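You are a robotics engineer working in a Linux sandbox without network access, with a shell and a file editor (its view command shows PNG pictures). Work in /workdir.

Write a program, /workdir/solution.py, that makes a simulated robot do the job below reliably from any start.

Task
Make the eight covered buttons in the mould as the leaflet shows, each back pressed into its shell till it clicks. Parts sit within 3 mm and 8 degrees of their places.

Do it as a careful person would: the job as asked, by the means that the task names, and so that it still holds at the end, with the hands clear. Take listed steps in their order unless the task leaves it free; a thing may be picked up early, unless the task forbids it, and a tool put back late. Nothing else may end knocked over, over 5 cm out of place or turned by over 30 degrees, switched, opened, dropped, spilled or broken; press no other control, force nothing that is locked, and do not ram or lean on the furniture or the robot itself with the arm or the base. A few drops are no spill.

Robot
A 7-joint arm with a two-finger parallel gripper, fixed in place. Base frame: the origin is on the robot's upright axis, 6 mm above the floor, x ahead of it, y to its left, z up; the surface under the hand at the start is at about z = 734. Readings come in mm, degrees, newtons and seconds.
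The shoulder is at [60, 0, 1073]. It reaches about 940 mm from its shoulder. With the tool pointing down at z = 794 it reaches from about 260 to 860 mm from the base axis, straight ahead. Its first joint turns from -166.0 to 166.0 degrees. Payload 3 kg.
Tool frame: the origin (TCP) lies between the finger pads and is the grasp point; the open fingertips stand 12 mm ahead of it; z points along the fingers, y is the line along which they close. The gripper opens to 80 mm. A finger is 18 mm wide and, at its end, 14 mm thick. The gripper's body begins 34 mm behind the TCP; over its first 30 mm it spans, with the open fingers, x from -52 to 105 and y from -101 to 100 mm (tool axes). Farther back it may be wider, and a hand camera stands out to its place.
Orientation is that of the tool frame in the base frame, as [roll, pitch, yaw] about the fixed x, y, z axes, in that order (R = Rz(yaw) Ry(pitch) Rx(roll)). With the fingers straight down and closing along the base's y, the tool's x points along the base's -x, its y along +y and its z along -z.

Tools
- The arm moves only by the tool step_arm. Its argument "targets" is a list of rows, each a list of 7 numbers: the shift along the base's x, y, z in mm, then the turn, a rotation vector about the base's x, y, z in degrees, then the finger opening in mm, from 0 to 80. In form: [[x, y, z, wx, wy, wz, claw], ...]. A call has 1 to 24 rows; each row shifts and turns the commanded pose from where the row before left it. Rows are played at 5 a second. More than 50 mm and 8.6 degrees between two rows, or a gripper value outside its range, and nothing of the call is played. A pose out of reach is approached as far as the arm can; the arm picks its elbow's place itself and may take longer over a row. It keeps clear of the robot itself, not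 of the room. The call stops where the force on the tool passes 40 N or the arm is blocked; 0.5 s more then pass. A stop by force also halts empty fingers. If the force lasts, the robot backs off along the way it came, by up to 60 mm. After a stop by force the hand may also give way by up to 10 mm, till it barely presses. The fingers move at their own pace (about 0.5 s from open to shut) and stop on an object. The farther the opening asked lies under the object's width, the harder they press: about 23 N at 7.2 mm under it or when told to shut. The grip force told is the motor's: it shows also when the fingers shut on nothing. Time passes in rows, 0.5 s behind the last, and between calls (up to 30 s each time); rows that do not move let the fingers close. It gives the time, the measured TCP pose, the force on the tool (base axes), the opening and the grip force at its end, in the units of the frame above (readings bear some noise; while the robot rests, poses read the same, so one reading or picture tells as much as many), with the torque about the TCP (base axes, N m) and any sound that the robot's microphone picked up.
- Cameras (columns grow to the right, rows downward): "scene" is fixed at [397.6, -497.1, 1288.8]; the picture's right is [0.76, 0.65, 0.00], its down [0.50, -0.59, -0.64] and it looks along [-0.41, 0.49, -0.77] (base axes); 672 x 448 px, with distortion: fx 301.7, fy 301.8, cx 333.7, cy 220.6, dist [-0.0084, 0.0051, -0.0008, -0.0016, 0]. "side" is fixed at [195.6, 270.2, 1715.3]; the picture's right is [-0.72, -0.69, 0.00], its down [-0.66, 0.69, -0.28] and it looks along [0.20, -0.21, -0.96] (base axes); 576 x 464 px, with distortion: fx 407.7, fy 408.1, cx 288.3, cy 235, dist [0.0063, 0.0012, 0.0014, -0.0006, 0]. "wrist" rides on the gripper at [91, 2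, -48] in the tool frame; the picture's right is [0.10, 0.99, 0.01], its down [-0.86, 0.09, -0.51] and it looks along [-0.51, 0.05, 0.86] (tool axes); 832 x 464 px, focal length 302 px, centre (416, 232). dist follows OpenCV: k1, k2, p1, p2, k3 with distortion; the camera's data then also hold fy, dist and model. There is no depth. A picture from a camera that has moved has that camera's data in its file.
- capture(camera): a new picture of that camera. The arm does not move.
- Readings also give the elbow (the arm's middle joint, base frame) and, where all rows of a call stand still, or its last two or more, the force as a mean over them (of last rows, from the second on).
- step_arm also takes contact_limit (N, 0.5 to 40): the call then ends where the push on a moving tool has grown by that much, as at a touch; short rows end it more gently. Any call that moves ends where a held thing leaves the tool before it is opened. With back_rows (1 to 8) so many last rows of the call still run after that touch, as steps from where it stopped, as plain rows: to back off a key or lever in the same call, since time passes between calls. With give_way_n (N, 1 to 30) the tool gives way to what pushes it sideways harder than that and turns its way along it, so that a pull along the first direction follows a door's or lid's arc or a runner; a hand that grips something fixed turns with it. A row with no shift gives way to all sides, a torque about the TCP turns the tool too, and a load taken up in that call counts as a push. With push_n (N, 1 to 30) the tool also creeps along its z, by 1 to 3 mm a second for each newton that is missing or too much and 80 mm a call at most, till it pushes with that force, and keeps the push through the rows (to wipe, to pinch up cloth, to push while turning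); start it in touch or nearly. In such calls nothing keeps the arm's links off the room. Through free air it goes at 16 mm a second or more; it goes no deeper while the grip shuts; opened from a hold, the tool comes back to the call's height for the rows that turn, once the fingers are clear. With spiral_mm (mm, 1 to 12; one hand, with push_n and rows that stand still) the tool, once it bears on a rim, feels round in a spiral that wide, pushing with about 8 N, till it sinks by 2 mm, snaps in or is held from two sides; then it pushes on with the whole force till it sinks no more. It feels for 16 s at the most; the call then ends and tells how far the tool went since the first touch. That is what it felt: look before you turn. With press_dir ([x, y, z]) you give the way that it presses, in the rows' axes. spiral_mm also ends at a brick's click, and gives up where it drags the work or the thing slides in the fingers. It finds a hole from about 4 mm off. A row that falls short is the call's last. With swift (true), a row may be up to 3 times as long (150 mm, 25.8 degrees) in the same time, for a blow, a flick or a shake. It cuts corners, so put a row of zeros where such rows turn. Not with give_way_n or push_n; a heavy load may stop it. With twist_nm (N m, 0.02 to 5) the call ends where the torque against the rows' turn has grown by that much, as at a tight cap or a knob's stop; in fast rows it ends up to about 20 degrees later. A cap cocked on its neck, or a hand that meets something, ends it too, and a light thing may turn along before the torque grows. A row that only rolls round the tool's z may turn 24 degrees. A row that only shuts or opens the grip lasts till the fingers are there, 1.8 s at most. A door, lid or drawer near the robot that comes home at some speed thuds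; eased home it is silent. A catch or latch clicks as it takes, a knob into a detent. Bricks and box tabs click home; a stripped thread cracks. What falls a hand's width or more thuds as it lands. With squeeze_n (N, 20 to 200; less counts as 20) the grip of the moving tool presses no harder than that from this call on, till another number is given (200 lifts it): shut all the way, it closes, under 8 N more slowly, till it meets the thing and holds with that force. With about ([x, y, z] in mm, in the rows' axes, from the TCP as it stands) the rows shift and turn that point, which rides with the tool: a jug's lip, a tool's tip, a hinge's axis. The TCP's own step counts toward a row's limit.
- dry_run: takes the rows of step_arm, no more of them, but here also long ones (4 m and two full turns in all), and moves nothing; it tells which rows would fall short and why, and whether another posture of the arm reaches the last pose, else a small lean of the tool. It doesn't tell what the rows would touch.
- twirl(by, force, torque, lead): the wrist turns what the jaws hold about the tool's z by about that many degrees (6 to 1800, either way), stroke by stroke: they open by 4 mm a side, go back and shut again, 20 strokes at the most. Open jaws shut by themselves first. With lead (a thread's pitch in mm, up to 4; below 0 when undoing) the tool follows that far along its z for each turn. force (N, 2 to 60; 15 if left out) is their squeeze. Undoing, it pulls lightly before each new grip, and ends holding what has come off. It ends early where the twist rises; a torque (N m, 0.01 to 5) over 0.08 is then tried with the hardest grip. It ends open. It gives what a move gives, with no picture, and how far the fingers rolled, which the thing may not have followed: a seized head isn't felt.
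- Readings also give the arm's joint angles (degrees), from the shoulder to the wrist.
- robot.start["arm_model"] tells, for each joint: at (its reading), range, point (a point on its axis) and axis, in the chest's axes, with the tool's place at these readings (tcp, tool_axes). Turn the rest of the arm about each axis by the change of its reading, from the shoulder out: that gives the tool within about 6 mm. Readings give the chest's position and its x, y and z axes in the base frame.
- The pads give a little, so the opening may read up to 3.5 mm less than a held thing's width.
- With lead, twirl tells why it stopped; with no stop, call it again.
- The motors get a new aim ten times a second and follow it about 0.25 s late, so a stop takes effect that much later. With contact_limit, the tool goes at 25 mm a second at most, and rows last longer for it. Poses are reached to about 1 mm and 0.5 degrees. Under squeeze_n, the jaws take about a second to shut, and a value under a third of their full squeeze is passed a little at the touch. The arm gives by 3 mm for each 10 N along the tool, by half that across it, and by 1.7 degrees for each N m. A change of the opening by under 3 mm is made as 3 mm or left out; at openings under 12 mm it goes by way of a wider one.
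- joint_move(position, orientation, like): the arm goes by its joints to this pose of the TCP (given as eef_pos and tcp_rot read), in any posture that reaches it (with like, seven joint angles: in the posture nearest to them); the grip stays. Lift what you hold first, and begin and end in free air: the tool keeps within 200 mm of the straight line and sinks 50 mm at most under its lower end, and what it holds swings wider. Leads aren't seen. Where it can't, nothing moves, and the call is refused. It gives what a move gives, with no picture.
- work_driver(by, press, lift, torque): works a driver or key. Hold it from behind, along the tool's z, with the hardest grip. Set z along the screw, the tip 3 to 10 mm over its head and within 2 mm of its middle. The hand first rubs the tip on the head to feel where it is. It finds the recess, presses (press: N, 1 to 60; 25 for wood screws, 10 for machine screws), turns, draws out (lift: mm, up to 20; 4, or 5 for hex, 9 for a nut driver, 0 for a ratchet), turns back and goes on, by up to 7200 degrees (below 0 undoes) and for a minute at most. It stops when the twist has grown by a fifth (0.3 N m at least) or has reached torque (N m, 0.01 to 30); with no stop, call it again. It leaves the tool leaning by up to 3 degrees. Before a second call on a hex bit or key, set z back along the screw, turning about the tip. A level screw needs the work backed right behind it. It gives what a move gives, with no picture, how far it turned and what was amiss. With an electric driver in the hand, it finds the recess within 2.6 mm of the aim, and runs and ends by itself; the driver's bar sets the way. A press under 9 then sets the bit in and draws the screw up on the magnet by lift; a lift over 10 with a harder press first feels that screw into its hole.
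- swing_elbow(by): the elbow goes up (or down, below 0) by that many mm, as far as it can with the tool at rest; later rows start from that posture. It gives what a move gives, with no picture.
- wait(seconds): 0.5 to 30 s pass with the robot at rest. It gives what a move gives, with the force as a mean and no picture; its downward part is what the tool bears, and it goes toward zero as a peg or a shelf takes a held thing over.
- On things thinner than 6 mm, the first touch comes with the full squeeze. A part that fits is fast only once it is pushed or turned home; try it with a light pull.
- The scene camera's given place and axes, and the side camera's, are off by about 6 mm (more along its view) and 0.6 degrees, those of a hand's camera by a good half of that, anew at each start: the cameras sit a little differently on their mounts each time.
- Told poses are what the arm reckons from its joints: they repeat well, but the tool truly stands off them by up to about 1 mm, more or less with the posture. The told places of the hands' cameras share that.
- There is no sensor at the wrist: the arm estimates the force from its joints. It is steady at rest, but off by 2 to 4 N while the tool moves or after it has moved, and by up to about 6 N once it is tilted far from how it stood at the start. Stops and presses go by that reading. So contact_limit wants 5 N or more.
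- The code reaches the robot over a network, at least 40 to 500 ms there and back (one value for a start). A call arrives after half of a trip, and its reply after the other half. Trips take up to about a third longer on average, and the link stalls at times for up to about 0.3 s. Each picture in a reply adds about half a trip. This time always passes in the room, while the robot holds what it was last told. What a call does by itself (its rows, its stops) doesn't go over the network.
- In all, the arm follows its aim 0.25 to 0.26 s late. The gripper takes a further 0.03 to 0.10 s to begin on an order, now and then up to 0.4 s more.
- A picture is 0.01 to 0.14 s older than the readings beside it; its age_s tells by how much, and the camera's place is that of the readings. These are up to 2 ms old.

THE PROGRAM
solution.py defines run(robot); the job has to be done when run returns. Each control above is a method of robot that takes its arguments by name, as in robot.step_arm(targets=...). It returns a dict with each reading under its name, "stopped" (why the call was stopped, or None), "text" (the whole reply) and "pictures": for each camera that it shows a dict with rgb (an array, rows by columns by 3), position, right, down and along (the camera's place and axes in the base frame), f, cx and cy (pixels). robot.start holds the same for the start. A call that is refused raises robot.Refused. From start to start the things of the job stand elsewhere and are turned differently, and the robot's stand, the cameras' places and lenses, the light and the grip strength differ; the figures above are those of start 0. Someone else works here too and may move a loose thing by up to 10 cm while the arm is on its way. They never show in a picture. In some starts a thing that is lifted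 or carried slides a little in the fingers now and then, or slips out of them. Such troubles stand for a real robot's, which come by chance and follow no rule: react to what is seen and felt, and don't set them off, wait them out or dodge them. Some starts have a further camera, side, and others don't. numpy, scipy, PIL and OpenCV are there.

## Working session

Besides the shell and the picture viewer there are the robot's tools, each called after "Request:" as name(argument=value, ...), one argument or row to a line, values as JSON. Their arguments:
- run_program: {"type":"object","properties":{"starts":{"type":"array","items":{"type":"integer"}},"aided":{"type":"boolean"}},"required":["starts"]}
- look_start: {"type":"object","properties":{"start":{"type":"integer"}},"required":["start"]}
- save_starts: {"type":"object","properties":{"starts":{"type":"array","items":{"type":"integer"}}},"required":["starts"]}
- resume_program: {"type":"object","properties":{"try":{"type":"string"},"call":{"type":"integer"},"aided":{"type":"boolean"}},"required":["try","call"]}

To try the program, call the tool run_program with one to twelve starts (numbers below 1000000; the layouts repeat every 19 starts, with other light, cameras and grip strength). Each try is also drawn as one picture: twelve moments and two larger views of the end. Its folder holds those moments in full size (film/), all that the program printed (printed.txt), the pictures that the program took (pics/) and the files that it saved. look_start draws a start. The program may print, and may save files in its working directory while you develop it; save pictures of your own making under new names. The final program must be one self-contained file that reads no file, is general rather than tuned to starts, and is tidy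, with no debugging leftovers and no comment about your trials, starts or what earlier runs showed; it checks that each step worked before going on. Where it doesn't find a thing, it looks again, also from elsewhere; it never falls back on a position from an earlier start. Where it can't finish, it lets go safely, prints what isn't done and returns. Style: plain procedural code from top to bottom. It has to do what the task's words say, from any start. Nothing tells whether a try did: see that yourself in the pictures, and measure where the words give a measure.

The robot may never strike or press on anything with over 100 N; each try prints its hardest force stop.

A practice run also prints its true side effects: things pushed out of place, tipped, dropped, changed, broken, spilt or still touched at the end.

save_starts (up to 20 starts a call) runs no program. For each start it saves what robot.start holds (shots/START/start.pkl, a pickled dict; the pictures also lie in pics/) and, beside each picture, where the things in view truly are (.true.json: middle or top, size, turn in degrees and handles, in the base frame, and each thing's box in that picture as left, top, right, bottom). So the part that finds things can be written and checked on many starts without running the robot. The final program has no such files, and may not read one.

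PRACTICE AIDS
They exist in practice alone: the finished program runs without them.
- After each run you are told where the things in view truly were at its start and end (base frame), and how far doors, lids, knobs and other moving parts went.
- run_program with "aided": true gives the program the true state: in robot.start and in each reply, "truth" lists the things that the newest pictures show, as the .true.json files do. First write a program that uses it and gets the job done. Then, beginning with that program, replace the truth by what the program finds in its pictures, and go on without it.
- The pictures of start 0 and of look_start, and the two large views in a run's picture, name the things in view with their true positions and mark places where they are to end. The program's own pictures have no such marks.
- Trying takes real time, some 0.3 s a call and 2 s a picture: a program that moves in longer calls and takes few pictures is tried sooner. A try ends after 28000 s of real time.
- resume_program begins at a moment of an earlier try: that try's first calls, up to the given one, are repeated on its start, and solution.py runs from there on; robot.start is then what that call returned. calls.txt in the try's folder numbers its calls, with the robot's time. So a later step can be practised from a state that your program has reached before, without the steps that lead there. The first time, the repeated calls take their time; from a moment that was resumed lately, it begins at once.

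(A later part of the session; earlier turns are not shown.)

Request:
run_program(
  starts=[0,1,2,3,4,5,6,7,8,9],
  aided=true,
)

```text
start 0: the program ran to its end; ended at 32 s after 20 calls; force stops 0; side effects: none; picture: runs/004_start0/film.png
truly, at the start (base frame, mm): large button shell middle [343.0, 293.0, 740.0], turned -103.0 degrees; medium button shell middle [456.0, -250.0, 740.0], turned -79.0 degrees; large button shell middle [228.0, -297.0, 740.0], turned -133.0 degrees; small button shell middle [354.0, -274.0, 740.0], turned 131.0 degrees; medium button shell middle [568.0, 74.0, 740.0], turned 76.0 degrees; small button shell middle [536.0, -267.0, 740.0], turned 147.0 degrees; medium button shell middle [377.0, 240.0, 740.0], turned -74.0 degrees; large button shell middle [420.0, 169.0, 740.0], turned 65.0 degrees; large button back middle [538.0, 130.0, 741.0], turned -30.0 degrees; medium button back middle [307.0, 181.0, 741.0], turned 59.0 degrees; large button back middle [309.0, -224.0, 741.0], turned -41.0 degrees; small button back middle [528.0, 220.0, 741.0], turned 168.0 degrees; medium button back middle [444.0, -304.0, 741.0], turned -35.0 degrees; small button back middle [483.0, 134.0, 741.0], turned 12.0 degrees; medium button back middle [310.0, -131.0, 741.0], turned 88.0 degrees; large button back middle [542.0, -175.0, 741.0], turned -162.0 degrees
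truly, at the end (base frame, mm): large button shell middle [343.0, 293.0, 740.0], turned -103.0 degrees; medium button shell middle [456.0, -250.0, 740.0], turned -79.0 degrees; large button shell middle [228.0, -297.0, 740.0], turned -133.0 degrees; small button shell middle [354.0, -274.0, 740.0], turned 131.0 degrees; medium button shell middle [568.0, 74.0, 740.0], turned 76.0 degrees; small button shell middle [536.0, -267.0, 740.0], turned 147.0 degrees; medium button shell middle [377.0, 240.0, 740.0], turned -74.0 degrees; large button shell middle [420.0, 169.0, 740.0], turned 65.0 degrees; large button back middle [538.0, 130.0, 741.0], turned -30.0 degrees; medium button back middle [307.0, 181.0, 741.0], turned 59.0 degrees; large button back middle [309.0, -224.0, 741.0], turned -41.0 degrees; small button back middle [528.0, 220.0, 741.0], turned 168.0 degrees; medium button back middle [444.0, -304.0, 741.0], turned -35.0 degrees; small button back middle [483.0, 134.0, 741.0], turned 12.0 degrees; medium button back middle [310.0, -131.0, 741.0], turned 88.0 degrees; large button back middle [542.0, -175.0, 741.0], turned -162.0 degrees
move [ 357.9 -219.8 1080. ] -31.6    time=2.6 eef_p=[358.1, -219.2, 1079.8] tcp_r=[180.0, 0.0, 148.3] wrist=[-2.5, 1.1, -0.5] openi=80.0 finge=0.0 stopp=None {}
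move [ 371.3  196.3 1060. ] -4.6    time=5.7 eef_p=[370.3, 196.8, 1060.4] tcp_r=[-179.7, -0.2, 175.4] wrist=[-0.9, -0.9, -1.8] openi=80.0 finge=0.1 stopp=None {}
move [387.6 -28.7 981.4] -4.6    time=7.8 eef_p=[387.0, -29.1, 981.5] tcp_r=[179.9, -15.0, 175.3] wrist=[-0.5, 1.6, -2.1] openi=80.0 finge=0.1 stopp=None {}
{'score': np.float64(7.3820465211067345), 'n': np.int64(8), 'xy': array([447.71003759, -30.16276431]), 'z': 757.0, 'yaw': np.float64(-4.653235862225099), 'scale': np.float64(0.9548068699093556), 'px': array([[319.03052846, 249.21518614],
       [373.0877708 , 253.82040409],
       [426.4281206 , 258.53624161],
       [479.54959321, 262.86728724],
       [318.39363089, 298.04063057],
       [370.43844313, 301.52217376],
       [420.86605602, 305.96625942],
       [470.98663858, 310.12354754]]), 'hit': array([ True,  True,  True,  True,  True,  True,  True,  True]), 'miss': np.float64(0.3049425876641424), 'size': array([-0.40192839, -0.5962789 , -0.09785341, -0.26036473, -0.32441013,
       -0.42281965, -0.54605941, -0.53813929])}
move [413.  233.5 965.4] -4.7    time=10.8 eef_p=[412.0, 233.9, 965.3] tcp_r=[-180.0, -14.9, 175.3] wrist=[-1.8, -0.8, -1.2] openi=80.0 finge=0.0 stopp=None {}
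move [ 370.8 -284.8  965.4] -4.7    time=14.7 eef_p=[370.4, -285.2, 965.1] tcp_r=[-180.0, -14.9, 175.3] wrist=[-0.7, 0.4, -0.1] openi=80.0 finge=0.1 stopp=None {}
move [ 490.3  -33.6 1049.7] -4.7    time=17.4 eef_p=[490.2, -33.7, 1049.4] tcp_r=[179.9, 25.2, 175.2] wrist=[-1.4, -0.3, -1.3] openi=80.0 finge=0.1 stopp=None {}
move [462.7 -31.4 837. ] -4.7    time=19.7 eef_p=[463.0, -31.8, 836.5] tcp_r=[-179.8, 0.2, 175.3] wrist=[-1.9, 0.1, -2.4] openi=80.0 finge=0.0 stopp=None {}
move [454.5  12.5 847. ] -79.7    time=23.0 eef_p=[455.0, 12.2, 847.0] tcp_r=[-179.8, 0.1, 100.3] wrist=[-2.4, -1.0, -0.7] openi=80.0 finge=0.0 stopp=None {}
move [485.1 -33.2 849.2] -4.7    time=26.3 eef_p=[485.3, -33.6, 849.0] tcp_r=[180.0, -20.1, 175.5] wrist=[-1.3, 0.5, 0.1] openi=80.0 finge=0.1 stopp=None {}
move [443.7 -80.  907. ] 85.3    time=29.9 eef_p=[443.8, -80.1, 906.8] tcp_r=[-179.9, -0.1, -94.4] wrist=[-1.3, 0.9, -1.1] openi=80.0 finge=0.0 stopp=None {}
move [446.9 -40.1 817. ] 85.3    time=31.8 eef_p=[446.9, -40.2, 815.8] tcp_r=[-179.9, 0.1, -94.5] wrist=[-1.3, 0.7, -1.6] openi=80.0 finge=0.1 stopp=None {}

start 1: the program ran to its end; ended at 31 s after 22 calls; force stops 0; side effects: none; picture: runs/004_start1/film.png
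truly, at the start (base frame, mm): large button shell middle [225.0, 649.0, 745.0], turned -80.0 degrees; medium button shell middle [322.0, 602.0, 745.0], turned -68.0 degrees; large button shell middle [254.0, 494.0, 745.0], turned -75.0 degrees; small button shell middle [231.0, 709.0, 745.0], turned -65.0 degrees; medium button shell middle [256.0, 592.0, 745.0], turned -73.0 degrees; small button shell middle [82.0, 539.0, 745.0], turned -25.0 degrees; medium button shell middle [187.0, 416.0, 745.0], turned -70.0 degrees; large button shell middle [605.0, 282.0, 745.0], turned 71.0 degrees; large button back middle [441.0, 125.0, 747.0], turned 28.0 degrees; medium button back middle [427.0, 660.0, 747.0], turned -142.0 degrees; large button back middle [201.0, 361.0, 747.0], turned 108.0 degrees; small button back middle [542.0, 268.0, 747.0], turned 88.0 degrees; medium button back middle [401.0, 76.0, 747.0], turned 0.0 degrees; small button back middle [520.0, 167.0, 747.0], turned 3.0 degrees; medium button back middle [506.0, 235.0, 747.0], turned 25.0 degrees; large button back middle [584.0, 350.0, 747.0], turned 151.0 degrees
truly, at the end (base frame, mm): large button shell middle [225.0, 649.0, 745.0], turned -80.0 degrees; medium button shell middle [322.0, 602.0, 745.0], turned -68.0 degrees; large button shell middle [254.0, 494.0, 745.0], turned -75.0 degrees; small button shell middle [231.0, 709.0, 745.0], turned -65.0 degrees; medium button shell middle [256.0, 592.0, 745.0], turned -73.0 degrees; small button shell middle [82.0, 539.0, 745.0], turned -25.0 degrees; medium button shell middle [187.0, 416.0, 745.0], turned -70.0 degrees; large button shell middle [605.0, 282.0, 745.0], turned 71.0 degrees; large button back middle [441.0, 125.0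, 747.0], turned 28.0 degrees; medium button back middle [427.0, 660.0, 747.0], turned -142.0 degrees; large button back middle [201.0, 361.0, 747.0], turned 108.0 degrees; small button back middle [542.0, 268.0, 747.0], turned 88.0 degrees; medium button back middle [401.0, 76.0, 747.0], turned 0.0 degrees; small button back middle [520.0, 167.0, 747.0], turned 3.0 degrees; medium button back middle [506.0, 235.0, 747.0], turned 25.0 degrees; large button back middle [584.0, 350.0, 747.0], turned 151.0 degrees
80.0 finge=0.0 stopp=None {}
move [ 386.4  103.5 1080. ] 15    time=2.6 eef_p=[385.8, 103.8, 1079.8] tcp_r=[-179.7, 0.3, -165.0] wrist=[-0.2, 1.0, 1.0] openi=80.0 finge=0.0 stopp=None {}
move [ 245.7  340.7 1060. ] 36.6    time=5.6 eef_p=[245.1, 341.0, 1059.5] tcp_r=[-180.0, -0.1, -143.7] wrist=[-1.5, 0.6, 0.6] openi=80.0 finge=0.0 stopp=None {}
move [338.8 399.1 981.4] 36.6    time=7.3 eef_p=[339.8, 398.9, 981.0] tcp_r=[-179.9, -14.9, -143.6] wrist=[-0.7, 1.0, 0.9] openi=80.0 finge=0.1 stopp=None {}
{'score': np.float64(7.261212152451968), 'n': np.int64(8), 'xy': array([380.97226829, 432.94907969]), 'z': 763.0, 'yaw': np.float64(36.72871040522066), 'scale': np.float64(0.9409253537979199), 'px': array([[353.1396901 , 232.12198572],
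       [409.02323693, 228.43884259],
       [466.64546775, 223.5772087 ],
       [525.70857401, 218.96443976],
       [361.90628029, 281.88681327],
       [414.97863679, 278.13248692],
       [469.3114363 , 274.78868762],
       [524.65270639, 271.87736579]]), 'hit': array([ True,  True,  True,  True,  True,  True,  True,  True]), 'miss': np.float64(0.3282078337219789), 'size': array([-0.83629493, -0.4823977 , -0.45147383, -0.30331365, -0.72400618,
       -0.8914335 , -0.82051281, -0.8032911 ])}
move [180.6 607.8 971.4] 36.7    time=9.9 eef_p=[180.2, 608.0, 970.9] tcp_r=[-180.0, -14.9, -143.2] wrist=[0.3, 0.5, 1.1] openi=80.0 finge=0.0 stopp=None {}
move [491.6 191.1 971.4] 36.7    time=13.7 eef_p=[491.2, 191.3, 971.1] tcp_r=[179.9, -14.9, -143.2] wrist=[0.1, 1.2, 0.9] openi=80.0 finge=0.0 stopp=None {}
move [ 415.2  458.5 1055.7] 36.7    time=16.5 eef_p=[414.8, 459.6, 1054.7] tcp_r=[179.8, 25.0, -143.2] wrist=[-1.0, 0.8, 0.7] openi=80.0 finge=0.1 stopp=None {}
move [393.  441.9 843. ] 36.7    time=18.7 eef_p=[392.6, 442.3, 842.2] tcp_r=[179.8, 0.1, -143.2] wrist=[0.4, 1.3, 0.7] openi=80.0 finge=0.1 stopp=None {}
move [357.9 469.4 853. ] -38.3    time=21.8 eef_p=[357.9, 470.5, 852.5] tcp_r=[179.9, 0.0, 141.6] wrist=[0.9, 0.3, 0.6] openi=80.0 finge=0.0 stopp=None {}
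move [411.  455.4 855.2] 36.7    time=25.0 eef_p=[411.4, 456.3, 854.4] tcp_r=[-179.9, -19.9, -143.4] wrist=[-1.1, 1.6, 1.2] openi=80.0 finge=0.1 stopp=None {}
move [410.9 392.9 913. ] 126.7    time=28.6 eef_p=[411.3, 394.5, 912.3] tcp_r=[-179.9, 0.0, -53.4] wrist=[1.0, 0.7, 1.0] openi=80.0 finge=0.0 stopp=None {}
move [387.  424.9 823. ] 126.7    time=30.4 eef_p=[387.0, 426.0, 821.8] tcp_r=[-179.9, 0.0, -53.4] wrist=[-1.1, 0.7, 2.0] openi=80.0 finge=0.0 stopp=None {}

start 2: the program ran to its end; ended at 29 s after 20 calls; force stops 0; side effects: none; picture: runs/004_start2/film.png
truly, at the start (base frame, mm): large button shell middle [429.0, -124.0, 751.0], turned -122.0 degrees; medium button shell middle [307.0, -538.0, 751.0], turned -100.0 degrees; large button shell middle [538.0, -59.0, 751.0], turned -116.0 degrees; small button shell middle [304.0, -107.0, 751.0], turned -168.0 degrees; medium button shell middle [545.0, -261.0, 751.0], turned -107.0 degrees; small button shell middle [601.0, -67.0, 751.0], turned 44.0 degrees; medium button shell middle [695.0, -104.0, 751.0], turned -161.0 degrees; large button shell middle [586.0, -220.0, 751.0], turned -84.0 degrees; large button back middle [392.0, 15.0, 753.0], turned -107.0 degrees; medium button back middle [419.0, -461.0, 753.0], turned -34.0 degrees; large button back middle [221.0, -341.0, 753.0], turned 54.0 degrees; small button back middle [266.0, -517.0, 753.0], turned -127.0 degrees; medium button back middle [186.0, -386.0, 753.0], turned 56.0 degrees; small button back middle [125.0, -448.0, 753.0], turned -58.0 degrees; medium button back middle [301.0, -165.0, 753.0], turned -161.0 degrees; large button back middle [283.0, -429.0, 753.0], turned -80.0 degrees
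truly, at the end (base frame, mm): large button shell middle [429.0, -124.0, 751.0], turned -122.0 degrees; medium button shell middle [307.0, -538.0, 751.0], turned -100.0 degrees; large button shell middle [538.0, -59.0, 751.0], turned -116.0 degrees; small button shell middle [304.0, -107.0, 751.0], turned -168.0 degrees; medium button shell middle [545.0, -261.0, 751.0], turned -107.0 degrees; small button shell middle [601.0, -67.0, 751.0], turned 44.0 degrees; medium button shell middle [695.0, -104.0, 751.0], turned -161.0 degrees; large button shell middle [586.0, -220.0, 751.0], turned -84.0 degrees; large button back middle [392.0, 15.0, 753.0], turned -107.0 degrees; medium button back middle [419.0, -461.0, 753.0], turned -34.0 degrees; large button back middle [221.0, -341.0, 753.0], turned 54.0 degrees; small button back middle [266.0, -517.0, 753.0], turned -127.0 degrees; medium button back middle [186.0, -386.0, 753.0], turned 56.0 degrees; small button back middle [125.0, -448.0, 753.0], turned -58.0 degrees; medium button back middle [301.0, -165.0, 753.0], turned -161.0 degrees; large button back middle [283.0, -429.0, 753.0], turned -80.0 degrees
.5 1080. ] -44.1    time=2.1 eef_p=[301.4, -292.1, 1079.8] tcp_r=[-179.7, -0.1, 135.6] wrist=[-0.7, 1.5, -1.4] openi=79.9 finge=0.1 stopp=None {}
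move [ 410.4   89.1 1060. ] -38.5    time=4.7 eef_p=[410.0, 90.0, 1060.1] tcp_r=[179.9, 0.0, 141.5] wrist=[-0.9, 0.2, 0.1] openi=79.9 finge=0.1 stopp=None {}
move [ 363.6 -255.9  981.4] -38.5    time=7.3 eef_p=[363.0, -255.9, 981.2] tcp_r=[-179.9, -15.2, 141.6] wrist=[-1.2, 2.3, -0.8] openi=79.9 finge=0.0 stopp=None {}
{'score': np.float64(7.395745611822634), 'n': np.int64(8), 'xy': array([ 408.79539965, -291.30880361]), 'z': 769.0, 'yaw': np.float64(-38.519690667982275), 'scale': np.float64(0.930229038120938), 'px': array([[332.05815611, 254.85396343],
       [386.48093188, 251.01525378],
       [440.46675103, 247.6620156 ],
       [494.50004511, 243.64507768],
       [339.52335946, 303.31492199],
       [390.79515184, 299.70218566],
       [442.23713231, 295.64443957],
       [493.30760586, 291.70570727]]), 'hit': array([ True,  True,  True,  True,  True,  True,  True,  True]), 'miss': np.float64(0.3029436222622758), 'size': array([-0.46065958, -0.37073632, -0.39230104, -0.35766485, -0.52226832,
       -0.85132392, -0.39691171, -0.47170829])}
move [526.9 -53.  977.4] -38.5    time=9.6 eef_p=[526.5, -52.2, 977.9] tcp_r=[-179.9, -15.1, 141.6] wrist=[0.6, 2.2, -1.5] openi=79.9 finge=0.1 stopp=None {}
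move [ 203.1 -459.9  977.4] -38.5    time=13.2 eef_p=[202.0, -458.8, 977.5] tcp_r=[-179.9, -15.1, 141.6] wrist=[-0.8, 3.1, -0.7] openi=79.9 finge=0.0 stopp=None {}
move [ 442.2 -317.9 1061.7] -38.5    time=15.6 eef_p=[442.4, -317.0, 1061.6] tcp_r=[-179.9, 24.8, 141.4] wrist=[-1.2, 0.8, -1.8] openi=79.9 finge=0.0 stopp=None {}
move [ 420.5 -300.7  849. ] -38.5    time=17.7 eef_p=[419.7, -299.6, 849.0] tcp_r=[-179.7, 0.0, 141.3] wrist=[-1.2, 1.1, -0.4] openi=79.9 finge=0.2 stopp=None {}
move [ 438.2 -259.7  859. ] -113.5    time=20.7 eef_p=[438.2, -258.8, 859.5] tcp_r=[179.8, 0.0, 66.7] wrist=[-1.4, 2.1, -0.3] openi=79.9 finge=0.1 stopp=None {}
move [ 438.1 -314.6  861.2] -38.5    time=23.7 eef_p=[438.4, -313.8, 861.2] tcp_r=[180.0, -20.3, 141.4] wrist=[-1.1, 1.9, 0.2] openi=79.9 finge=0.1 stopp=None {}
move [ 377.7 -330.4  919. ] 51.5    time=27.1 eef_p=[378.2, -329.5, 918.2] tcp_r=[-180.0, 0.1, -128.6] wrist=[-0.6, 1.8, 0.6] openi=79.9 finge=0.0 stopp=None {}
move [ 402.6 -299.1  829. ] 51.5    time=28.9 eef_p=[403.2, -298.3, 828.5] tcp_r=[180.0, 0.1, -128.7] wrist=[-2.1, 1.1, -0.9] openi=79.9 finge=0.1 stopp=None {}

start 3: the program ran to its end; ended at 37 s after 20 calls; force stops 0; side effects: none; picture: runs/004_start3/film.png
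truly, at the start (base frame, mm): large button shell middle [380.0, 677.0, 740.0], turned -16.0 degrees; medium button shell middle [226.0, 557.0, 740.0], turned -51.0 degrees; large button shell middle [597.0, 425.0, 740.0], turned -17.0 degrees; small button shell middle [661.0, 291.0, 740.0], turned -49.0 degrees; medium button shell middle [202.0, 448.0, 740.0], turned 58.0 degrees; small button shell middle [142.0, 549.0, 740.0], turned -84.0 degrees; medium button shell middle [350.0, 381.0, 740.0], turned -16.0 degrees; large button shell middle [581.0, 225.0, 740.0], turned -77.0 degrees; large button back middle [638.0, 336.0, 742.0], turned -61.0 degrees; medium button back middle [254.0, 627.0, 742.0], turned -34.0 degrees; large button back middle [172.0, 508.0, 742.0], turned 125.0 degrees; small button back middle [336.0, 321.0, 742.0], turned -25.0 degrees; medium button back middle [526.0, 206.0, 742.0], turned -51.0 degrees; small button back middle [316.0, 608.0, 742.0], turned -178.0 degrees; medium button back middle [260.0, 733.0, 742.0], turned 34.0 degrees; large button back middle [548.0, 117.0, 742.0], turned -21.0 degrees
truly, at the end (base frame, mm): large button shell middle [380.0, 677.0, 740.0], turned -16.0 degrees; medium button shell middle [226.0, 557.0, 740.0], turned -51.0 degrees; large button shell middle [597.0, 425.0, 740.0], turned -17.0 degrees; small button shell middle [661.0, 291.0, 740.0], turned -49.0 degrees; medium button shell middle [202.0, 448.0, 740.0], turned 58.0 degrees; small button shell middle [142.0, 549.0, 740.0], turned -84.0 degrees; medium button shell middle [350.0, 381.0, 740.0], turned -16.0 degrees; large button shell middle [581.0, 225.0, 740.0], turned -77.0 degrees; large button back middle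 [638.0, 336.0, 742.0], turned -61.0 degrees; medium button back middle [254.0, 627.0, 742.0], turned -34.0 degrees; large button back middle [172.0, 508.0, 742.0], turned 125.0 degrees; small button back middle [336.0, 321.0, 742.0], turned -25.0 degrees; medium button back middle [526.0, 206.0, 742.0], turned -51.0 degrees; small button back middle [316.0, 608.0, 742.0], turned -178.0 degrees; medium button back middle [260.0, 733.0, 742.0], turned 34.0 degrees; large button back middle [548.0, 117.0, 742.0], turned -21.0 degrees
move [ 380.   178.8 1080. ] 25.2    time=1.7 eef_p=[379.6, 179.2, 1079.7] tcp_r=[-179.9, 0.1, -154.8] wrist=[0.8, 1.2, 0.0] openi=79.9 finge=0.1 stopp=None {}
move [ 255.5  333.3 1060. ] 37.7    time=3.8 eef_p=[255.5, 333.7, 1059.4] tcp_r=[180.0, -0.1, -142.3] wrist=[1.4, 1.2, -1.2] openi=79.9 finge=0.1 stopp=None {}
move [388.5 399.4 981.4] 37.7    time=5.7 eef_p=[388.6, 399.6, 980.9] tcp_r=[180.0, -15.0, -142.2] wrist=[0.2, 0.4, 0.3] openi=79.9 finge=0.0 stopp=None {}
{'score': np.float64(7.4504585303025355), 'n': np.int64(8), 'xy': array([428.29688685, 438.86192023]), 'z': 758.0, 'yaw': np.float64(37.54094238087786), 'scale': np.float64(0.9482174332384906), 'px': array([[359.8481138 , 229.2571087 ],
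       [406.46281454, 227.3248713 ],
       [454.26120254, 225.2216677 ],
       [503.17252679, 222.93466274],
       [364.96505393, 271.56858492],
       [409.85674352, 269.48592056],
       [454.80383669, 268.08146808],
       [500.35284401, 266.73218439]]), 'hit': array([ True,  True,  True,  True,  True,  True,  True,  True]), 'miss': np.float64(0.2876923202882672), 'size': array([-0.84217461, -0.69904001, -0.68220305, -0.46962735, -0.82610259,
       -0.86387204, -0.90584929, -0.75564001])}
move [225.5 610.9 966.4] 37.5    time=10.3 eef_p=[226.4, 610.4, 966.4] tcp_r=[180.0, -14.9, -142.2] wrist=[0.0, 0.9, -0.1] openi=79.9 finge=0.1 stopp=None {}
move [542.3 198.6 966.4] 37.5    time=15.2 eef_p=[541.6, 198.2, 967.1] tcp_r=[-179.9, -15.0, -142.6] wrist=[-0.1, 0.8, -1.0] openi=79.9 finge=0.0 stopp=None {}
move [ 462.2  464.9 1050.7] 37.5    time=19.2 eef_p=[461.5, 463.9, 1050.9] tcp_r=[-180.0, 25.0, -142.2] wrist=[-0.2, 1.5, -0.7] openi=79.9 finge=0.0 stopp=None {}
move [440.2 448.  838. ] 37.5    time=21.9 eef_p=[439.8, 446.0, 837.9] tcp_r=[-179.8, 0.1, -142.6] wrist=[-1.1, 1.8, -0.2] openi=79.9 finge=0.0 stopp=None {}
move [404.7 475.  848. ] -37.5    time=25.6 eef_p=[403.6, 473.4, 848.2] tcp_r=[179.9, 0.1, 142.4] wrist=[0.1, 0.5, 0.0] openi=79.9 finge=0.0 stopp=None {}
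move [458.  461.7 850.2] 37.5    time=29.5 eef_p=[457.1, 460.4, 850.2] tcp_r=[-179.9, -20.1, -142.3] wrist=[-0.4, 0.7, -1.3] openi=79.9 finge=0.0 stopp=None {}
move [458.8 399.2 908. ] 127.5    time=33.6 eef_p=[457.7, 398.3, 907.4] tcp_r=[180.0, 0.1, -52.5] wrist=[-1.2, 2.5, -1.0] openi=79.9 finge=0.0 stopp=None {}
move [434.4 430.9 818. ] 127.5    time=35.9 eef_p=[433.6, 429.8, 817.7] tcp_r=[-179.9, 0.0, -52.6] wrist=[-0.5, 1.1, 0.2] openi=79.9 finge=0.1 stopp=None {}

start 4: the program ran to its end; ended at 33 s after 20 calls; force stops 0; side effects: none; picture: runs/004_start4/film.png
truly, at the start (base frame, mm): large button shell middle [530.0, -247.0, 750.0], turned -103.0 degrees; medium button shell middle [351.0, -30.0, 750.0], turned -93.0 degrees; large button shell middle [471.0, -252.0, 750.0], turned 18.0 degrees; small button shell middle [542.0, 250.0, 750.0], turned -140.0 degrees; medium button shell middle [356.0, 108.0, 750.0], turned -137.0 degrees; small button shell middle [433.0, 173.0, 750.0], turned -114.0 degrees; medium button shell middle [432.0, 334.0, 750.0], turned -101.0 degrees; large button shell middle [648.0, 319.0, 750.0], turned -30.0 degrees; large button back middle [457.0, 244.0, 752.0], turned -116.0 degrees; medium button back middle [380.0, 255.0, 752.0], turned -31.0 degrees; large button back middle [301.0, -152.0, 752.0], turned 128.0 degrees; small button back middle [310.0, 26.0, 752.0], turned 95.0 degrees; medium button back middle [524.0, 210.0, 752.0], turned -164.0 degrees; small button back middle [642.0, 229.0, 752.0], turned 33.0 degrees; medium button back middle [603.0, -16.0, 752.0], turned 86.0 degrees; large button back middle [576.0, -216.0, 752.0], turned 35.0 degrees
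truly, at the end (base frame, mm): large button shell middle [530.0, -247.0, 750.0], turned -103.0 degrees; medium button shell middle [351.0, -30.0, 750.0], turned -93.0 degrees; large button shell middle [471.0, -252.0, 750.0], turned 18.0 degrees; small button shell middle [542.0, 250.0, 750.0], turned -140.0 degrees; medium button shell middle [356.0, 108.0, 750.0], turned -137.0 degrees; small button shell middle [433.0, 173.0, 750.0], turned -114.0 degrees; medium button shell middle [432.0, 334.0, 750.0], turned -101.0 degrees; large button shell middle [648.0, 319.0, 750.0], turned -30.0 degrees; large button back middle [457.0, 244.0, 752.0], turned -116.0 degrees; medium button back middle [380.0, 255.0, 752.0], turned -31.0 degrees; large button back middle [301.0, -152.0, 752.0], turned 128.0 degrees; small button back middle [310.0, 26.0, 752.0], turned 95.0 degrees; medium button back middle [524.0, 210.0, 752.0], turned -164.0 degrees; small button back middle [642.0, 229.0, 752.0], turned 33.0 degrees; medium button back middle [603.0, -16.0, 752.0], turned 86.0 degrees; large button back middle [576.0, -216.0, 752.0], turned 35.0 degrees
move [ 306.3  287.3 1080. ] 43.2    time=2.2 eef_p=[306.1, 287.1, 1079.4] tcp_r=[179.8, 0.1, -136.8] wrist=[0.0, -1.5, -0.5] openi=79.9 finge=0.0 stopp=None {}
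move [ 355.   224.5 1060. ] -11.7    time=4.5 eef_p=[355.7, 224.1, 1059.0] tcp_r=[179.9, -0.1, 168.2] wrist=[-0.4, -2.8, -0.1] openi=79.9 finge=0.0 stopp=None {}
move [428.7  50.4 981.4] -11.7    time=6.5 eef_p=[428.9, 49.6, 980.4] tcp_r=[-179.9, -14.9, 168.4] wrist=[1.4, -3.3, 0.6] openi=79.9 finge=0.1 stopp=None {}
{'score': np.float64(7.273374173855449), 'n': np.int64(8), 'xy': array([483.29745692,  34.59109328]), 'z': 768.0, 'yaw': np.float64(-11.844716365203663), 'scale': np.float64(0.936585209742654), 'px': array([[334.1529277 , 226.31048521],
       [382.40498517, 229.15241177],
       [430.79064324, 231.97402344],
       [478.99399218, 234.6612074 ],
       [336.43636946, 269.43394614],
       [381.92003046, 271.69571517],
       [427.55702444, 274.21338352],
       [472.59459466, 276.90073432]]), 'hit': array([ True,  True,  True,  True,  True,  True,  True,  True]), 'miss': np.float64(0.2454139676830337), 'size': array([-1.08239509, -0.79846065, -0.76055754, -0.86487216, -1.33160011,
       -1.48111653, -1.18773666, -1.05987572])}
move [481.8 300.6 976.4] -11.8    time=9.6 eef_p=[482.3, 300.9, 976.4] tcp_r=[179.9, -15.1, 168.0] wrist=[0.4, -2.9, -0.6] openi=79.9 finge=0.2 stopp=None {}
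move [ 375.1 -208.4  976.4] -11.8    time=13.6 eef_p=[375.0, -208.7, 976.5] tcp_r=[179.8, -15.1, 168.1] wrist=[0.1, -4.4, -1.5] openi=79.9 finge=0.1 stopp=None {}
move [ 525.1   25.8 1060.7] -11.8    time=16.6 eef_p=[525.2, 26.7, 1059.8] tcp_r=[179.9, 25.0, 168.0] wrist=[-0.4, -0.8, -1.1] openi=79.9 finge=0.0 stopp=None {}
move [498.   31.5 848. ] -11.8    time=19.1 eef_p=[498.1, 31.2, 847.6] tcp_r=[179.8, -0.1, 168.1] wrist=[1.0, -1.9, -0.7] openi=79.9 finge=0.0 stopp=None {}
move [495.4  76.1 858. ] -86.8    time=22.7 eef_p=[495.1, 76.8, 858.0] tcp_r=[-180.0, 0.3, 93.3] wrist=[0.3, -3.1, -2.1] openi=79.9 finge=0.0 stopp=None {}
move [520.   26.9 860.2] -11.8    time=26.3 eef_p=[520.2, 27.3, 859.3] tcp_r=[180.0, -19.9, 168.3] wrist=[-0.4, -3.1, -0.4] openi=79.9 finge=0.1 stopp=None {}
move [473.  -14.3 918. ] 78.2    time=30.2 eef_p=[473.3, -13.1, 916.9] tcp_r=[179.8, 0.1, -101.9] wrist=[-0.8, -1.9, -1.1] openi=79.9 finge=0.0 stopp=None {}
move [481.2  24.8 828. ] 78.2    time=32.4 eef_p=[481.6, 25.8, 826.9] tcp_r=[179.8, 0.1, -102.0] wrist=[1.2, -3.1, -2.0] openi=79.9 finge=0.0 stopp=None {}

start 5: the program ran to its end; ended at 31 s after 20 calls; force stops 0; side effects: none; picture: runs/004_start5/film.png
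truly, at the start (base frame, mm): large button shell middle [286.0, 488.0, 741.0], turned -43.0 degrees; medium button shell middle [217.0, 540.0, 741.0], turned -27.0 degrees; large button shell middle [283.0, 706.0, 741.0], turned -95.0 degrees; small button shell middle [218.0, 631.0, 741.0], turned -65.0 degrees; medium button shell middle [212.0, 484.0, 741.0], turned -82.0 degrees; small button shell middle [421.0, 579.0, 741.0], turned 161.0 degrees; medium button shell middle [346.0, 615.0, 741.0], turned -27.0 degrees; large button shell middle [358.0, 680.0, 741.0], turned -91.0 degrees; large button back middle [654.0, 188.0, 743.0], turned 98.0 degrees; medium button back middle [570.0, 365.0, 743.0], turned 148.0 degrees; large button back middle [327.0, 285.0, 743.0], turned -99.0 degrees; small button back middle [452.0, 164.0, 743.0], turned -180.0 degrees; medium button back middle [449.0, 107.0, 743.0], turned 97.0 degrees; small button back middle [364.0, 332.0, 743.0], turned 91.0 degrees; medium button back middle [570.0, 178.0, 743.0], turned -126.0 degrees; large button back middle [595.0, 292.0, 743.0], turned -68.0 degrees
truly, at the end (base frame, mm): large button shell middle [286.0, 488.0, 741.0], turned -43.0 degrees; medium button shell middle [217.0, 540.0, 741.0], turned -27.0 degrees; large button shell middle [283.0, 706.0, 741.0], turned -95.0 degrees; small button shell middle [218.0, 631.0, 741.0], turned -65.0 degrees; medium button shell middle [212.0, 484.0, 741.0], turned -82.0 degrees; small button shell middle [421.0, 579.0, 741.0], turned 161.0 degrees; medium button shell middle [346.0, 615.0, 741.0], turned -27.0 degrees; large button shell middle [358.0, 680.0, 741.0], turned -91.0 degrees; large button back middle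 [654.0, 188.0, 743.0], turned 98.0 degrees; medium button back middle [570.0, 365.0, 743.0], turned 148.0 degrees; large button back middle [327.0, 285.0, 743.0], turned -99.0 degrees; small button back middle [452.0, 164.0, 743.0], turned -180.0 degrees; medium button back middle [449.0, 107.0, 743.0], turned 97.0 degrees; small button back middle [364.0, 332.0, 743.0], turned 91.0 degrees; medium button back middle [570.0, 178.0, 743.0], turned -126.0 degrees; large button back middle [595.0, 292.0, 743.0], turned -68.0 degrees
move [ 403.3  117.3 1080. ] 16.2    time=2.2 eef_p=[403.4, 117.8, 1080.4] tcp_r=[-180.0, -0.1, -163.7] wrist=[-0.8, -0.8, 0.5] openi=80.1 finge=0.1 stopp=None {}
move [ 257.   332.2 1060. ] 31.2    time=4.1 eef_p=[256.2, 332.2, 1060.7] tcp_r=[-179.7, 0.0, -148.7] wrist=[0.4, 0.3, 0.8] openi=80.1 finge=0.1 stopp=None {}
move [362.4 375.  981.4] 31.2    time=5.7 eef_p=[362.7, 375.1, 981.4] tcp_r=[179.9, -15.1, -148.5] wrist=[-0.1, 0.8, 0.0] openi=80.1 finge=0.1 stopp=None {}
{'score': np.float64(7.562350793493194), 'n': np.int64(8), 'xy': array([409.40807723, 410.46502274]), 'z': 759.0, 'yaw': np.float64(31.091596377802983), 'scale': np.float64(0.942813708024387), 'px': array([[355.32532001, 232.98360159],
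       [407.01296266, 232.13665278],
       [459.00000451, 231.36453691],
       [511.83126347, 231.1261275 ],
       [359.95775023, 279.14137185],
       [408.94493369, 278.22670297],
       [457.8155746 , 277.78683169],
       [507.26759609, 277.26561664]]), 'hit': array([ True,  True,  True,  True,  True,  True,  True,  True]), 'miss': np.float64(0.2959360184767391), 'size': array([-0.48324932, -0.4131042 , -0.54208128, -0.48982403, -0.55799886,
       -0.61280977, -0.48982403, -0.6453412 ])}
move [227.2 604.2 967.4] 31.1    time=9.6 eef_p=[228.4, 603.7, 968.2] tcp_r=[-180.0, -14.8, -149.0] wrist=[-0.3, 1.2, 0.7] openi=80.1 finge=0.1 stopp=None {}
move [495.7 158.9 967.4] 31.1    time=13.2 eef_p=[497.3, 159.0, 968.2] tcp_r=[-179.9, -15.1, -149.0] wrist=[-1.0, -0.1, 0.3] openi=80.1 finge=0.1 stopp=None {}
move [ 446.   432.5 1051.7] 31.1    time=15.6 eef_p=[446.8, 433.0, 1052.7] tcp_r=[-179.8, 24.8, -148.9] wrist=[-0.3, -0.5, -0.8] openi=80.1 finge=0.0 stopp=None {}
move [422.3 418.2 839. ] 31.1    time=18.4 eef_p=[423.6, 418.0, 841.2] tcp_r=[-179.9, -0.1, -149.0] wrist=[-0.4, 0.7, -0.2] openi=80.1 finge=0.0 stopp=None {}
move [390. 449. 849.] -43.9    time=22.2 eef_p=[391.5, 448.6, 849.5] tcp_r=[179.9, -0.1, 136.1] wrist=[-0.1, 1.3, 0.2] openi=80.1 finge=0.0 stopp=None {}
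move [441.5 429.8 851.2] 31.1    time=25.3 eef_p=[443.5, 430.3, 851.9] tcp_r=[179.8, -20.0, -148.8] wrist=[-0.4, -0.2, 0.4] openi=80.1 finge=0.0 stopp=None {}
move [435.2 367.6 909. ] 121.1    time=28.8 eef_p=[436.9, 367.6, 909.4] tcp_r=[179.9, -0.1, -59.0] wrist=[-0.5, 1.5, 0.8] openi=80.1 finge=0.1 stopp=None {}
move [414.6 401.9 819. ] 121.1    time=30.4 eef_p=[416.1, 401.6, 818.8] tcp_r=[179.8, -0.1, -59.1] wrist=[-0.9, 0.0, 0.6] openi=80.1 finge=0.1 stopp=None {}

start 6: the program ran to its end; ended at 28 s after 20 calls; force stops 0; side effects: none; picture: runs/004_start6/film.png
truly, at the start (base frame, mm): large button shell middle [311.0, 191.0, 742.0], turned 40.0 degrees; medium button shell middle [531.0, 269.0, 742.0], turned -57.0 degrees; large button shell middle [625.0, 202.0, 742.0], turned -94.0 degrees; small button shell middle [327.0, -157.0, 742.0], turned -102.0 degrees; medium button shell middle [398.0, 212.0, 742.0], turned -53.0 degrees; small button shell middle [272.0, 333.0, 742.0], turned -92.0 degrees; medium button shell middle [445.0, 304.0, 742.0], turned -108.0 degrees; large button shell middle [496.0, -131.0, 742.0], turned -54.0 degrees; large button back middle [374.0, 305.0, 743.0], turned -165.0 degrees; medium button back middle [411.0, -36.0, 743.0], turned -127.0 degrees; large button back middle [290.0, -82.0, 743.0], turned 103.0 degrees; small button back middle [588.0, 351.0, 743.0], turned 53.0 degrees; medium button back middle [357.0, 166.0, 743.0], turned 116.0 degrees; small button back middle [310.0, -192.0, 743.0], turned 39.0 degrees; medium button back middle [505.0, -217.0, 743.0], turned 174.0 degrees; large button back middle [587.0, -30.0, 743.0], turned 157.0 degrees
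truly, at the end (base frame, mm): large button shell middle [311.0, 191.0, 742.0], turned 40.0 degrees; medium button shell middle [531.0, 269.0, 742.0], turned -57.0 degrees; large button shell middle [625.0, 202.0, 742.0], turned -94.0 degrees; small button shell middle [327.0, -157.0, 742.0], turned -102.0 degrees; medium button shell middle [398.0, 212.0, 742.0], turned -53.0 degrees; small button shell middle [272.0, 333.0, 742.0], turned -92.0 degrees; medium button shell middle [445.0, 304.0, 742.0], turned -108.0 degrees; large button shell middle [496.0, -131.0, 742.0], turned -54.0 degrees; large button back middle [374.0, 305.0, 743.0], turned -165.0 degrees; medium button back middle [411.0, -36.0, 743.0], turned -127.0 degrees; large button back middle [290.0, -82.0, 743.0], turned 103.0 degrees; small button back middle [588.0, 351.0, 743.0], turned 53.0 degrees; medium button back middle [357.0, 166.0, 743.0], turned 116.0 degrees; small button back middle [310.0, -192.0, 743.0], turned 39.0 degrees; medium button back middle [505.0, -217.0, 743.0], turned 174.0 degrees; large button back middle [587.0, -30.0, 743.0], turned 157.0 degrees
move [ 404.8  111.9 1080. ] 15.4    time=1.9 eef_p=[405.3, 111.9, 1079.8] tcp_r=[179.9, -0.1, -164.4] wrist=[0.0, -1.4, -1.1] openi=80.1 finge=0.0 stopp=None {}
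move [ 337.3  250.2 1060. ] -4.6    time=3.4 eef_p=[337.1, 251.1, 1060.0] tcp_r=[-179.6, 0.2, 175.2] wrist=[0.4, -0.1, 0.6] openi=80.1 finge=0.2 stopp=None {}
move [407.5 112.5 981.4] -4.6    time=5.0 eef_p=[407.0, 112.3, 981.7] tcp_r=[179.9, -14.9, 175.4] wrist=[1.2, 0.0, -0.7] openi=80.1 finge=0.0 stopp=None {}
{'score': np.float64(7.477528206722861), 'n': np.int64(8), 'xy': array([466.75472859, 109.07460951]), 'z': 759.0, 'yaw': np.float64(-4.464494029148741), 'scale': np.float64(0.9535226287229662), 'px': array([[336.55320548, 262.67186197],
       [390.61304519, 258.39456555],
       [444.285118  , 254.20368415],
       [497.61078222, 250.1380304 ],
       [343.13083062, 310.62685131],
       [395.22055482, 306.56698936],
       [446.39353261, 302.86710075],
       [497.2531364 , 298.92754867]]), 'hit': array([ True,  True,  True,  True,  True,  True,  True,  True]), 'miss': np.float64(0.236402847858858), 'size': array([-0.76638155, -0.59939003, -0.58360337, -0.49881538, -0.83559557,
       -0.90568752, -0.87937131, -0.80913261])}
move [431.2 372.6 967.4] -4.5    time=8.6 eef_p=[430.2, 373.6, 967.9] tcp_r=[180.0, -14.9, 175.4] wrist=[-0.1, -1.3, -0.9] openi=80.1 finge=0.0 stopp=None {}
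move [ 390.7 -145.8  967.4] -4.5    time=12.0 eef_p=[389.2, -145.6, 967.5] tcp_r=[179.9, -14.9, 175.4] wrist=[0.9, -0.4, -1.4] openi=80.1 finge=0.1 stopp=None {}
move [ 509.3  105.8 1051.7] -4.5    time=14.6 eef_p=[507.3, 106.7, 1051.9] tcp_r=[179.8, 25.0, 175.2] wrist=[-0.8, -1.5, -0.4] openi=80.1 finge=0.0 stopp=None {}
move [481.7 107.9 839. ] -4.5    time=16.6 eef_p=[480.6, 108.0, 839.0] tcp_r=[179.8, -0.1, 175.3] wrist=[-0.6, -0.9, -1.1] openi=80.1 finge=0.1 stopp=None {}
move [473.4 151.8 849. ] -79.5    time=19.5 eef_p=[472.3, 152.5, 849.5] tcp_r=[179.8, 0.1, 100.2] wrist=[0.3, -1.1, -0.5] openi=80.1 finge=0.0 stopp=None {}
move [504.1 106.2 851.2] -4.5    time=22.5 eef_p=[503.5, 105.7, 851.5] tcp_r=[-179.9, -20.1, 175.6] wrist=[0.8, -0.7, -0.2] openi=80.1 finge=0.2 stopp=None {}
move [462.9  59.2 909. ] 85.5    time=25.9 eef_p=[462.3, 59.6, 909.2] tcp_r=[180.0, 0.0, -94.6] wrist=[-0.4, -0.1, -0.7] openi=80.1 finge=0.0 stopp=None {}
move [466.   99.1 819. ] 85.5    time=27.5 eef_p=[465.8, 99.0, 819.0] tcp_r=[180.0, 0.0, -94.7] wrist=[0.9, -1.1, -1.4] openi=80.1 finge=0.1 stopp=None {}

start 7: the program ran to its end; ended at 32 s after 20 calls; force stops 0; side effects: none; picture: runs/004_start7/film.png
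truly, at the start (base frame, mm): large button shell middle [562.0, 304.0, 749.0], turned -96.0 degrees; medium button shell middle [357.0, 216.0, 749.0], turned -62.0 degrees; large button shell middle [329.0, 4.0, 749.0], turned -102.0 degrees; small button shell middle [575.0, 244.0, 749.0], turned -106.0 degrees; medium button shell middle [412.0, 268.0, 749.0], turned -76.0 degrees; small button shell middle [392.0, -243.0, 749.0], turned 170.0 degrees; medium button shell middle [534.0, -129.0, 749.0], turned -66.0 degrees; large button shell middle [533.0, -182.0, 749.0], turned -81.0 degrees; large button back middle [622.0, 200.0, 751.0], turned -99.0 degrees; medium button back middle [388.0, 15.0, 751.0], turned 154.0 degrees; large button back middle [355.0, 340.0, 751.0], turned 24.0 degrees; small button back middle [279.0, -111.0, 751.0], turned -179.0 degrees; medium button back middle [370.0, -74.0, 751.0], turned 164.0 degrees; small button back middle [607.0, -112.0, 751.0], turned 133.0 degrees; medium button back middle [575.0, 381.0, 751.0], turned -167.0 degrees; large button back middle [461.0, 223.0, 751.0], turned 33.0 degrees
truly, at the end (base frame, mm): large button shell middle [562.0, 304.0, 749.0], turned -96.0 degrees; medium button shell middle [357.0, 216.0, 749.0], turned -62.0 degrees; large button shell middle [329.0, 4.0, 749.0], turned -102.0 degrees; small button shell middle [575.0, 244.0, 749.0], turned -106.0 degrees; medium button shell middle [412.0, 268.0, 749.0], turned -76.0 degrees; small button shell middle [392.0, -243.0, 749.0], turned 170.0 degrees; medium button shell middle [534.0, -129.0, 749.0], turned -66.0 degrees; large button shell middle [533.0, -182.0, 749.0], turned -81.0 degrees; large button back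 middle [622.0, 200.0, 751.0], turned -99.0 degrees; medium button back middle [388.0, 15.0, 751.0], turned 154.0 degrees; large button back middle [355.0, 340.0, 751.0], turned 24.0 degrees; small button back middle [279.0, -111.0, 751.0], turned -179.0 degrees; medium button back middle [370.0, -74.0, 751.0], turned 164.0 degrees; small button back middle [607.0, -112.0, 751.0], turned 133.0 degrees; medium button back middle [575.0, 381.0, 751.0], turned -167.0 degrees; large button back middle [461.0, 223.0, 751.0], turned 33.0 degrees
move [ 396.9  137.5 1080. ] 19.1    time=2.0 eef_p=[397.3, 137.3, 1080.2] tcp_r=[180.0, 0.0, -160.8] wrist=[1.2, 0.4, -0.1] openi=79.9 finge=0.0 stopp=None {}
move [ 351.3  230.2 1060. ] -3.1    time=3.4 eef_p=[350.8, 230.2, 1059.8] tcp_r=[-179.9, -0.1, 176.9] wrist=[0.7, -2.5, 1.1] openi=79.9 finge=0.0 stopp=None {}
move [445.   59.8 981.4] -3.1    time=5.5 eef_p=[444.6, 58.9, 981.6] tcp_r=[179.9, -15.2, 176.8] wrist=[-1.2, 0.9, 0.8] openi=79.9 finge=0.1 stopp=None {}
{'score': np.float64(7.400914814762529), 'n': np.int64(8), 'xy': array([498.15752057,  57.54754607]), 'z': 767.0, 'yaw': np.float64(-2.952631933466805), 'scale': np.float64(0.9964412681139105), 'px': array([[308.16484748, 224.74456893],
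       [367.33160264, 225.92513575],
       [426.22981162, 226.99970113],
       [483.29018556, 227.24312558],
       [312.72720289, 277.89282435],
       [368.46047967, 278.10207984],
       [423.46389204, 278.40131552],
       [477.80057282, 278.95387992]]), 'hit': array([ True,  True,  True,  True,  True,  True,  True,  True]), 'miss': np.float64(0.3402047073341435), 'size': array([-0.45670769, -0.1440518 , -0.08991658, -0.2902948 , -0.11735645,
       -0.38964946, -0.35824554, -0.34189635])}
move [455.6 320.1 975.4] -3.0    time=9.0 eef_p=[455.6, 320.0, 975.2] tcp_r=[180.0, -15.1, 176.9] wrist=[-0.7, -0.5, 1.2] openi=79.9 finge=0.1 stopp=None {}
move [ 428.8 -199.2  975.4] -3.0    time=12.8 eef_p=[428.9, -199.9, 975.3] tcp_r=[179.9, -15.2, 176.8] wrist=[-0.2, 0.6, 0.9] openi=79.9 finge=0.1 stopp=None {}
move [ 540.8   55.3 1059.7] -3.0    time=15.9 eef_p=[540.8, 55.6, 1059.6] tcp_r=[179.8, 25.0, 177.2] wrist=[-0.3, -2.1, -0.6] openi=79.9 finge=0.0 stopp=None {}
move [513.1  56.8 847. ] -3.0    time=18.3 eef_p=[513.3, 56.9, 847.0] tcp_r=[179.8, -0.2, 177.2] wrist=[-0.7, -0.5, 1.3] openi=79.9 finge=0.0 stopp=None {}
move [503.7 100.4 857. ] -78.0    time=21.8 eef_p=[504.4, 101.0, 856.8] tcp_r=[179.9, 0.1, 102.1] wrist=[-1.4, -0.2, 1.2] openi=79.9 finge=0.0 stopp=None {}
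move [535.6  55.6 859.2] -3.0    time=25.3 eef_p=[536.8, 55.6, 858.9] tcp_r=[180.0, -20.2, 177.1] wrist=[-0.7, 0.6, 1.8] openi=79.9 finge=0.0 stopp=None {}
move [495.6   7.6 917. ] 87.0    time=29.1 eef_p=[497.1, 8.1, 916.2] tcp_r=[180.0, 0.1, -92.8] wrist=[0.0, -0.4, 0.0] openi=79.9 finge=0.0 stopp=None {}
move [497.6  47.6 827. ] 87.0    time=31.2 eef_p=[498.9, 47.9, 827.0] tcp_r=[180.0, 0.0, -92.9] wrist=[0.5, -0.4, 0.7] openi=79.9 finge=0.1 stopp=None {}

start 8: the program ran to its end; ended at 26 s after 20 calls; force stops 0; side effects: none; picture: runs/004_start8/film.png
truly, at the start (base frame, mm): large button shell middle [448.0, 309.0, 749.0], turned -66.0 degrees; medium button shell middle [518.0, 265.0, 749.0], turned -104.0 degrees; large button shell middle [372.0, 322.0, 749.0], turned -107.0 degrees; small button shell middle [289.0, 226.0, 749.0], turned -102.0 degrees; medium button shell middle [503.0, 314.0, 749.0], turned -130.0 degrees; small button shell middle [330.0, 217.0, 749.0], turned 121.0 degrees; medium button shell middle [281.0, 325.0, 749.0], turned -85.0 degrees; large button shell middle [573.0, 321.0, 749.0], turned 7.0 degrees; large button back middle [359.0, -17.0, 751.0], turned 3.0 degrees; medium button back middle [301.0, -114.0, 751.0], turned -61.0 degrees; large button back middle [245.0, 363.0, 751.0], turned -172.0 degrees; small button back middle [263.0, -24.0, 751.0], turned 158.0 degrees; medium button back middle [552.0, -32.0, 751.0], turned 22.0 degrees; small button back middle [471.0, -57.0, 751.0], turned 16.0 degrees; medium button back middle [516.0, -204.0, 751.0], turned -140.0 degrees; large button back middle [345.0, -156.0, 751.0], turned -8.0 degrees
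truly, at the end (base frame, mm): large button shell middle [448.0, 309.0, 749.0], turned -66.0 degrees; medium button shell middle [518.0, 265.0, 749.0], turned -104.0 degrees; large button shell middle [372.0, 322.0, 749.0], turned -107.0 degrees; small button shell middle [289.0, 226.0, 749.0], turned -102.0 degrees; medium button shell middle [503.0, 314.0, 749.0], turned -130.0 degrees; small button shell middle [330.0, 217.0, 749.0], turned 121.0 degrees; medium button shell middle [281.0, 325.0, 749.0], turned -85.0 degrees; large button shell middle [573.0, 321.0, 749.0], turned 7.0 degrees; large button back middle [359.0, -17.0, 751.0], turned 3.0 degrees; medium button back middle [301.0, -114.0, 751.0], turned -61.0 degrees; large button back middle [245.0, 363.0, 751.0], turned -172.0 degrees; small button back middle [263.0, -24.0, 751.0], turned 158.0 degrees; medium button back middle [552.0, -32.0, 751.0], turned 22.0 degrees; small button back middle [471.0, -57.0, 751.0], turned 16.0 degrees; medium button back middle [516.0, -204.0, 751.0], turned -140.0 degrees; large button back middle [345.0, -156.0, 751.0], turned -8.0 degrees
move [ 400.2  127.5 1080. ] 17.7    time=1.8 eef_p=[399.5, 127.8, 1080.1] tcp_r=[179.9, 0.1, -162.3] wrist=[-0.4, -0.5, 1.5] openi=79.9 finge=0.2 stopp=None {}
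move [ 329.7  260.2 1060. ] 5.7    time=3.3 eef_p=[329.1, 260.6, 1059.8] tcp_r=[-179.9, 0.1, -174.2] wrist=[0.7, -0.6, 0.5] openi=79.9 finge=0.1 stopp=None {}
move [377.3 123.2 981.4] 5.7    time=4.9 eef_p=[377.0, 123.3, 981.6] tcp_r=[179.8, -14.9, -174.3] wrist=[0.3, 1.2, 0.6] openi=79.9 finge=0.1 stopp=None {}
{'score': np.float64(7.54561808143964), 'n': np.int64(8), 'xy': array([430.00434322, 128.38299948]), 'z': 767.0, 'yaw': np.float64(5.679840111686553), 'scale': np.float64(0.9175079091403868), 'px': array([[315.44568577, 211.7102436 ],
       [370.64415373, 211.22564006],
       [423.08142381, 211.1684902 ],
       [475.20711832, 210.19157474],
       [320.72184804, 260.09749669],
       [372.39416715, 258.94511949],
       [422.25807053, 257.82045494],
       [470.87583198, 256.82584031]]), 'hit': array([ True,  True,  True,  True,  True,  True,  True,  True]), 'miss': np.float64(0.3392905568729558), 'size': array([-0.60871829, -0.51580026, -0.51882258, -0.51580026, -0.50203829,
       -0.63163484, -0.50223008, -0.64310373])}
move [348.5 381.6 975.4] 5.7    time=7.3 eef_p=[347.9, 382.1, 976.1] tcp_r=[179.9, -14.8, -174.3] wrist=[-1.4, -1.1, 0.9] openi=79.9 finge=0.0 stopp=None {}
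move [ 400.  -135.9  975.4] 5.7    time=10.6 eef_p=[399.2, -135.1, 975.7] tcp_r=[179.9, -14.9, -174.2] wrist=[-0.8, 0.6, 1.0] openi=79.9 finge=0.1 stopp=None {}
move [ 472.5  132.6 1059.7] 5.7    time=13.0 eef_p=[472.2, 134.5, 1060.0] tcp_r=[179.8, 25.1, -174.3] wrist=[-0.6, -1.3, 2.3] openi=79.9 finge=0.1 stopp=None {}
move [444.9 129.9 847. ] 5.7    time=14.9 eef_p=[445.2, 131.2, 847.1] tcp_r=[-179.9, 0.0, -174.3] wrist=[-1.6, 0.0, 0.4] openi=79.9 finge=0.1 stopp=None {}
move [429.  171.6 857. ] -69.3    time=17.9 eef_p=[429.3, 172.9, 857.1] tcp_r=[-179.8, 0.0, 110.7] wrist=[-2.0, 0.1, 2.6] openi=79.9 finge=0.1 stopp=None {}
move [467.3 132.1 859.2] 5.7    time=20.8 eef_p=[466.7, 134.3, 859.7] tcp_r=[-180.0, -19.8, -174.2] wrist=[-1.5, 0.2, 0.0] openi=79.9 finge=0.1 stopp=None {}
move [435.   78.6 917. ] 95.7    time=24.2 eef_p=[434.6, 80.2, 916.9] tcp_r=[-179.8, 0.2, -84.4] wrist=[-0.7, 0.2, 1.1] openi=79.9 finge=0.0 stopp=None {}
move [431.  118.4 827. ] 95.7    time=25.8 eef_p=[430.7, 120.2, 826.5] tcp_r=[-180.0, 0.1, -84.4] wrist=[-1.7, -1.4, 0.8] openi=79.9 finge=0.0 stopp=None {}

start 9: the program ran to its end; ended at 26 s after 20 calls; force stops 0; side effects: none; picture: runs/004_start9/film.png
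truly, at the start (base frame, mm): large button shell middle [689.0, -180.0, 750.0], turned -95.0 degrees; medium button shell middle [598.0, 164.0, 750.0], turned -37.0 degrees; large button shell middle [490.0, 103.0, 750.0], turned -69.0 degrees; small button shell middle [802.0, 127.0, 750.0], turned -85.0 degrees; medium button shell middle [447.0, 280.0, 750.0], turned -113.0 degrees; small button shell middle [451.0, -31.0, 750.0], turned 175.0 degrees; medium button shell middle [662.0, 324.0, 750.0], turned -56.0 degrees; large button shell middle [740.0, -57.0, 750.0], turned -89.0 degrees; large button back middle [550.0, -4.0, 751.0], turned 37.0 degrees; medium button back middle [761.0, -152.0, 751.0], turned 6.0 degrees; large button back middle [498.0, 266.0, 751.0], turned -24.0 degrees; small button back middle [618.0, -234.0, 751.0], turned -22.0 degrees; medium button back middle [461.0, -146.0, 751.0], turned -137.0 degrees; small button back middle [444.0, 45.0, 751.0], turned 157.0 degrees; medium button back middle [756.0, 248.0, 751.0], turned 148.0 degrees; large button back middle [515.0, -75.0, 751.0], turned -61.0 degrees
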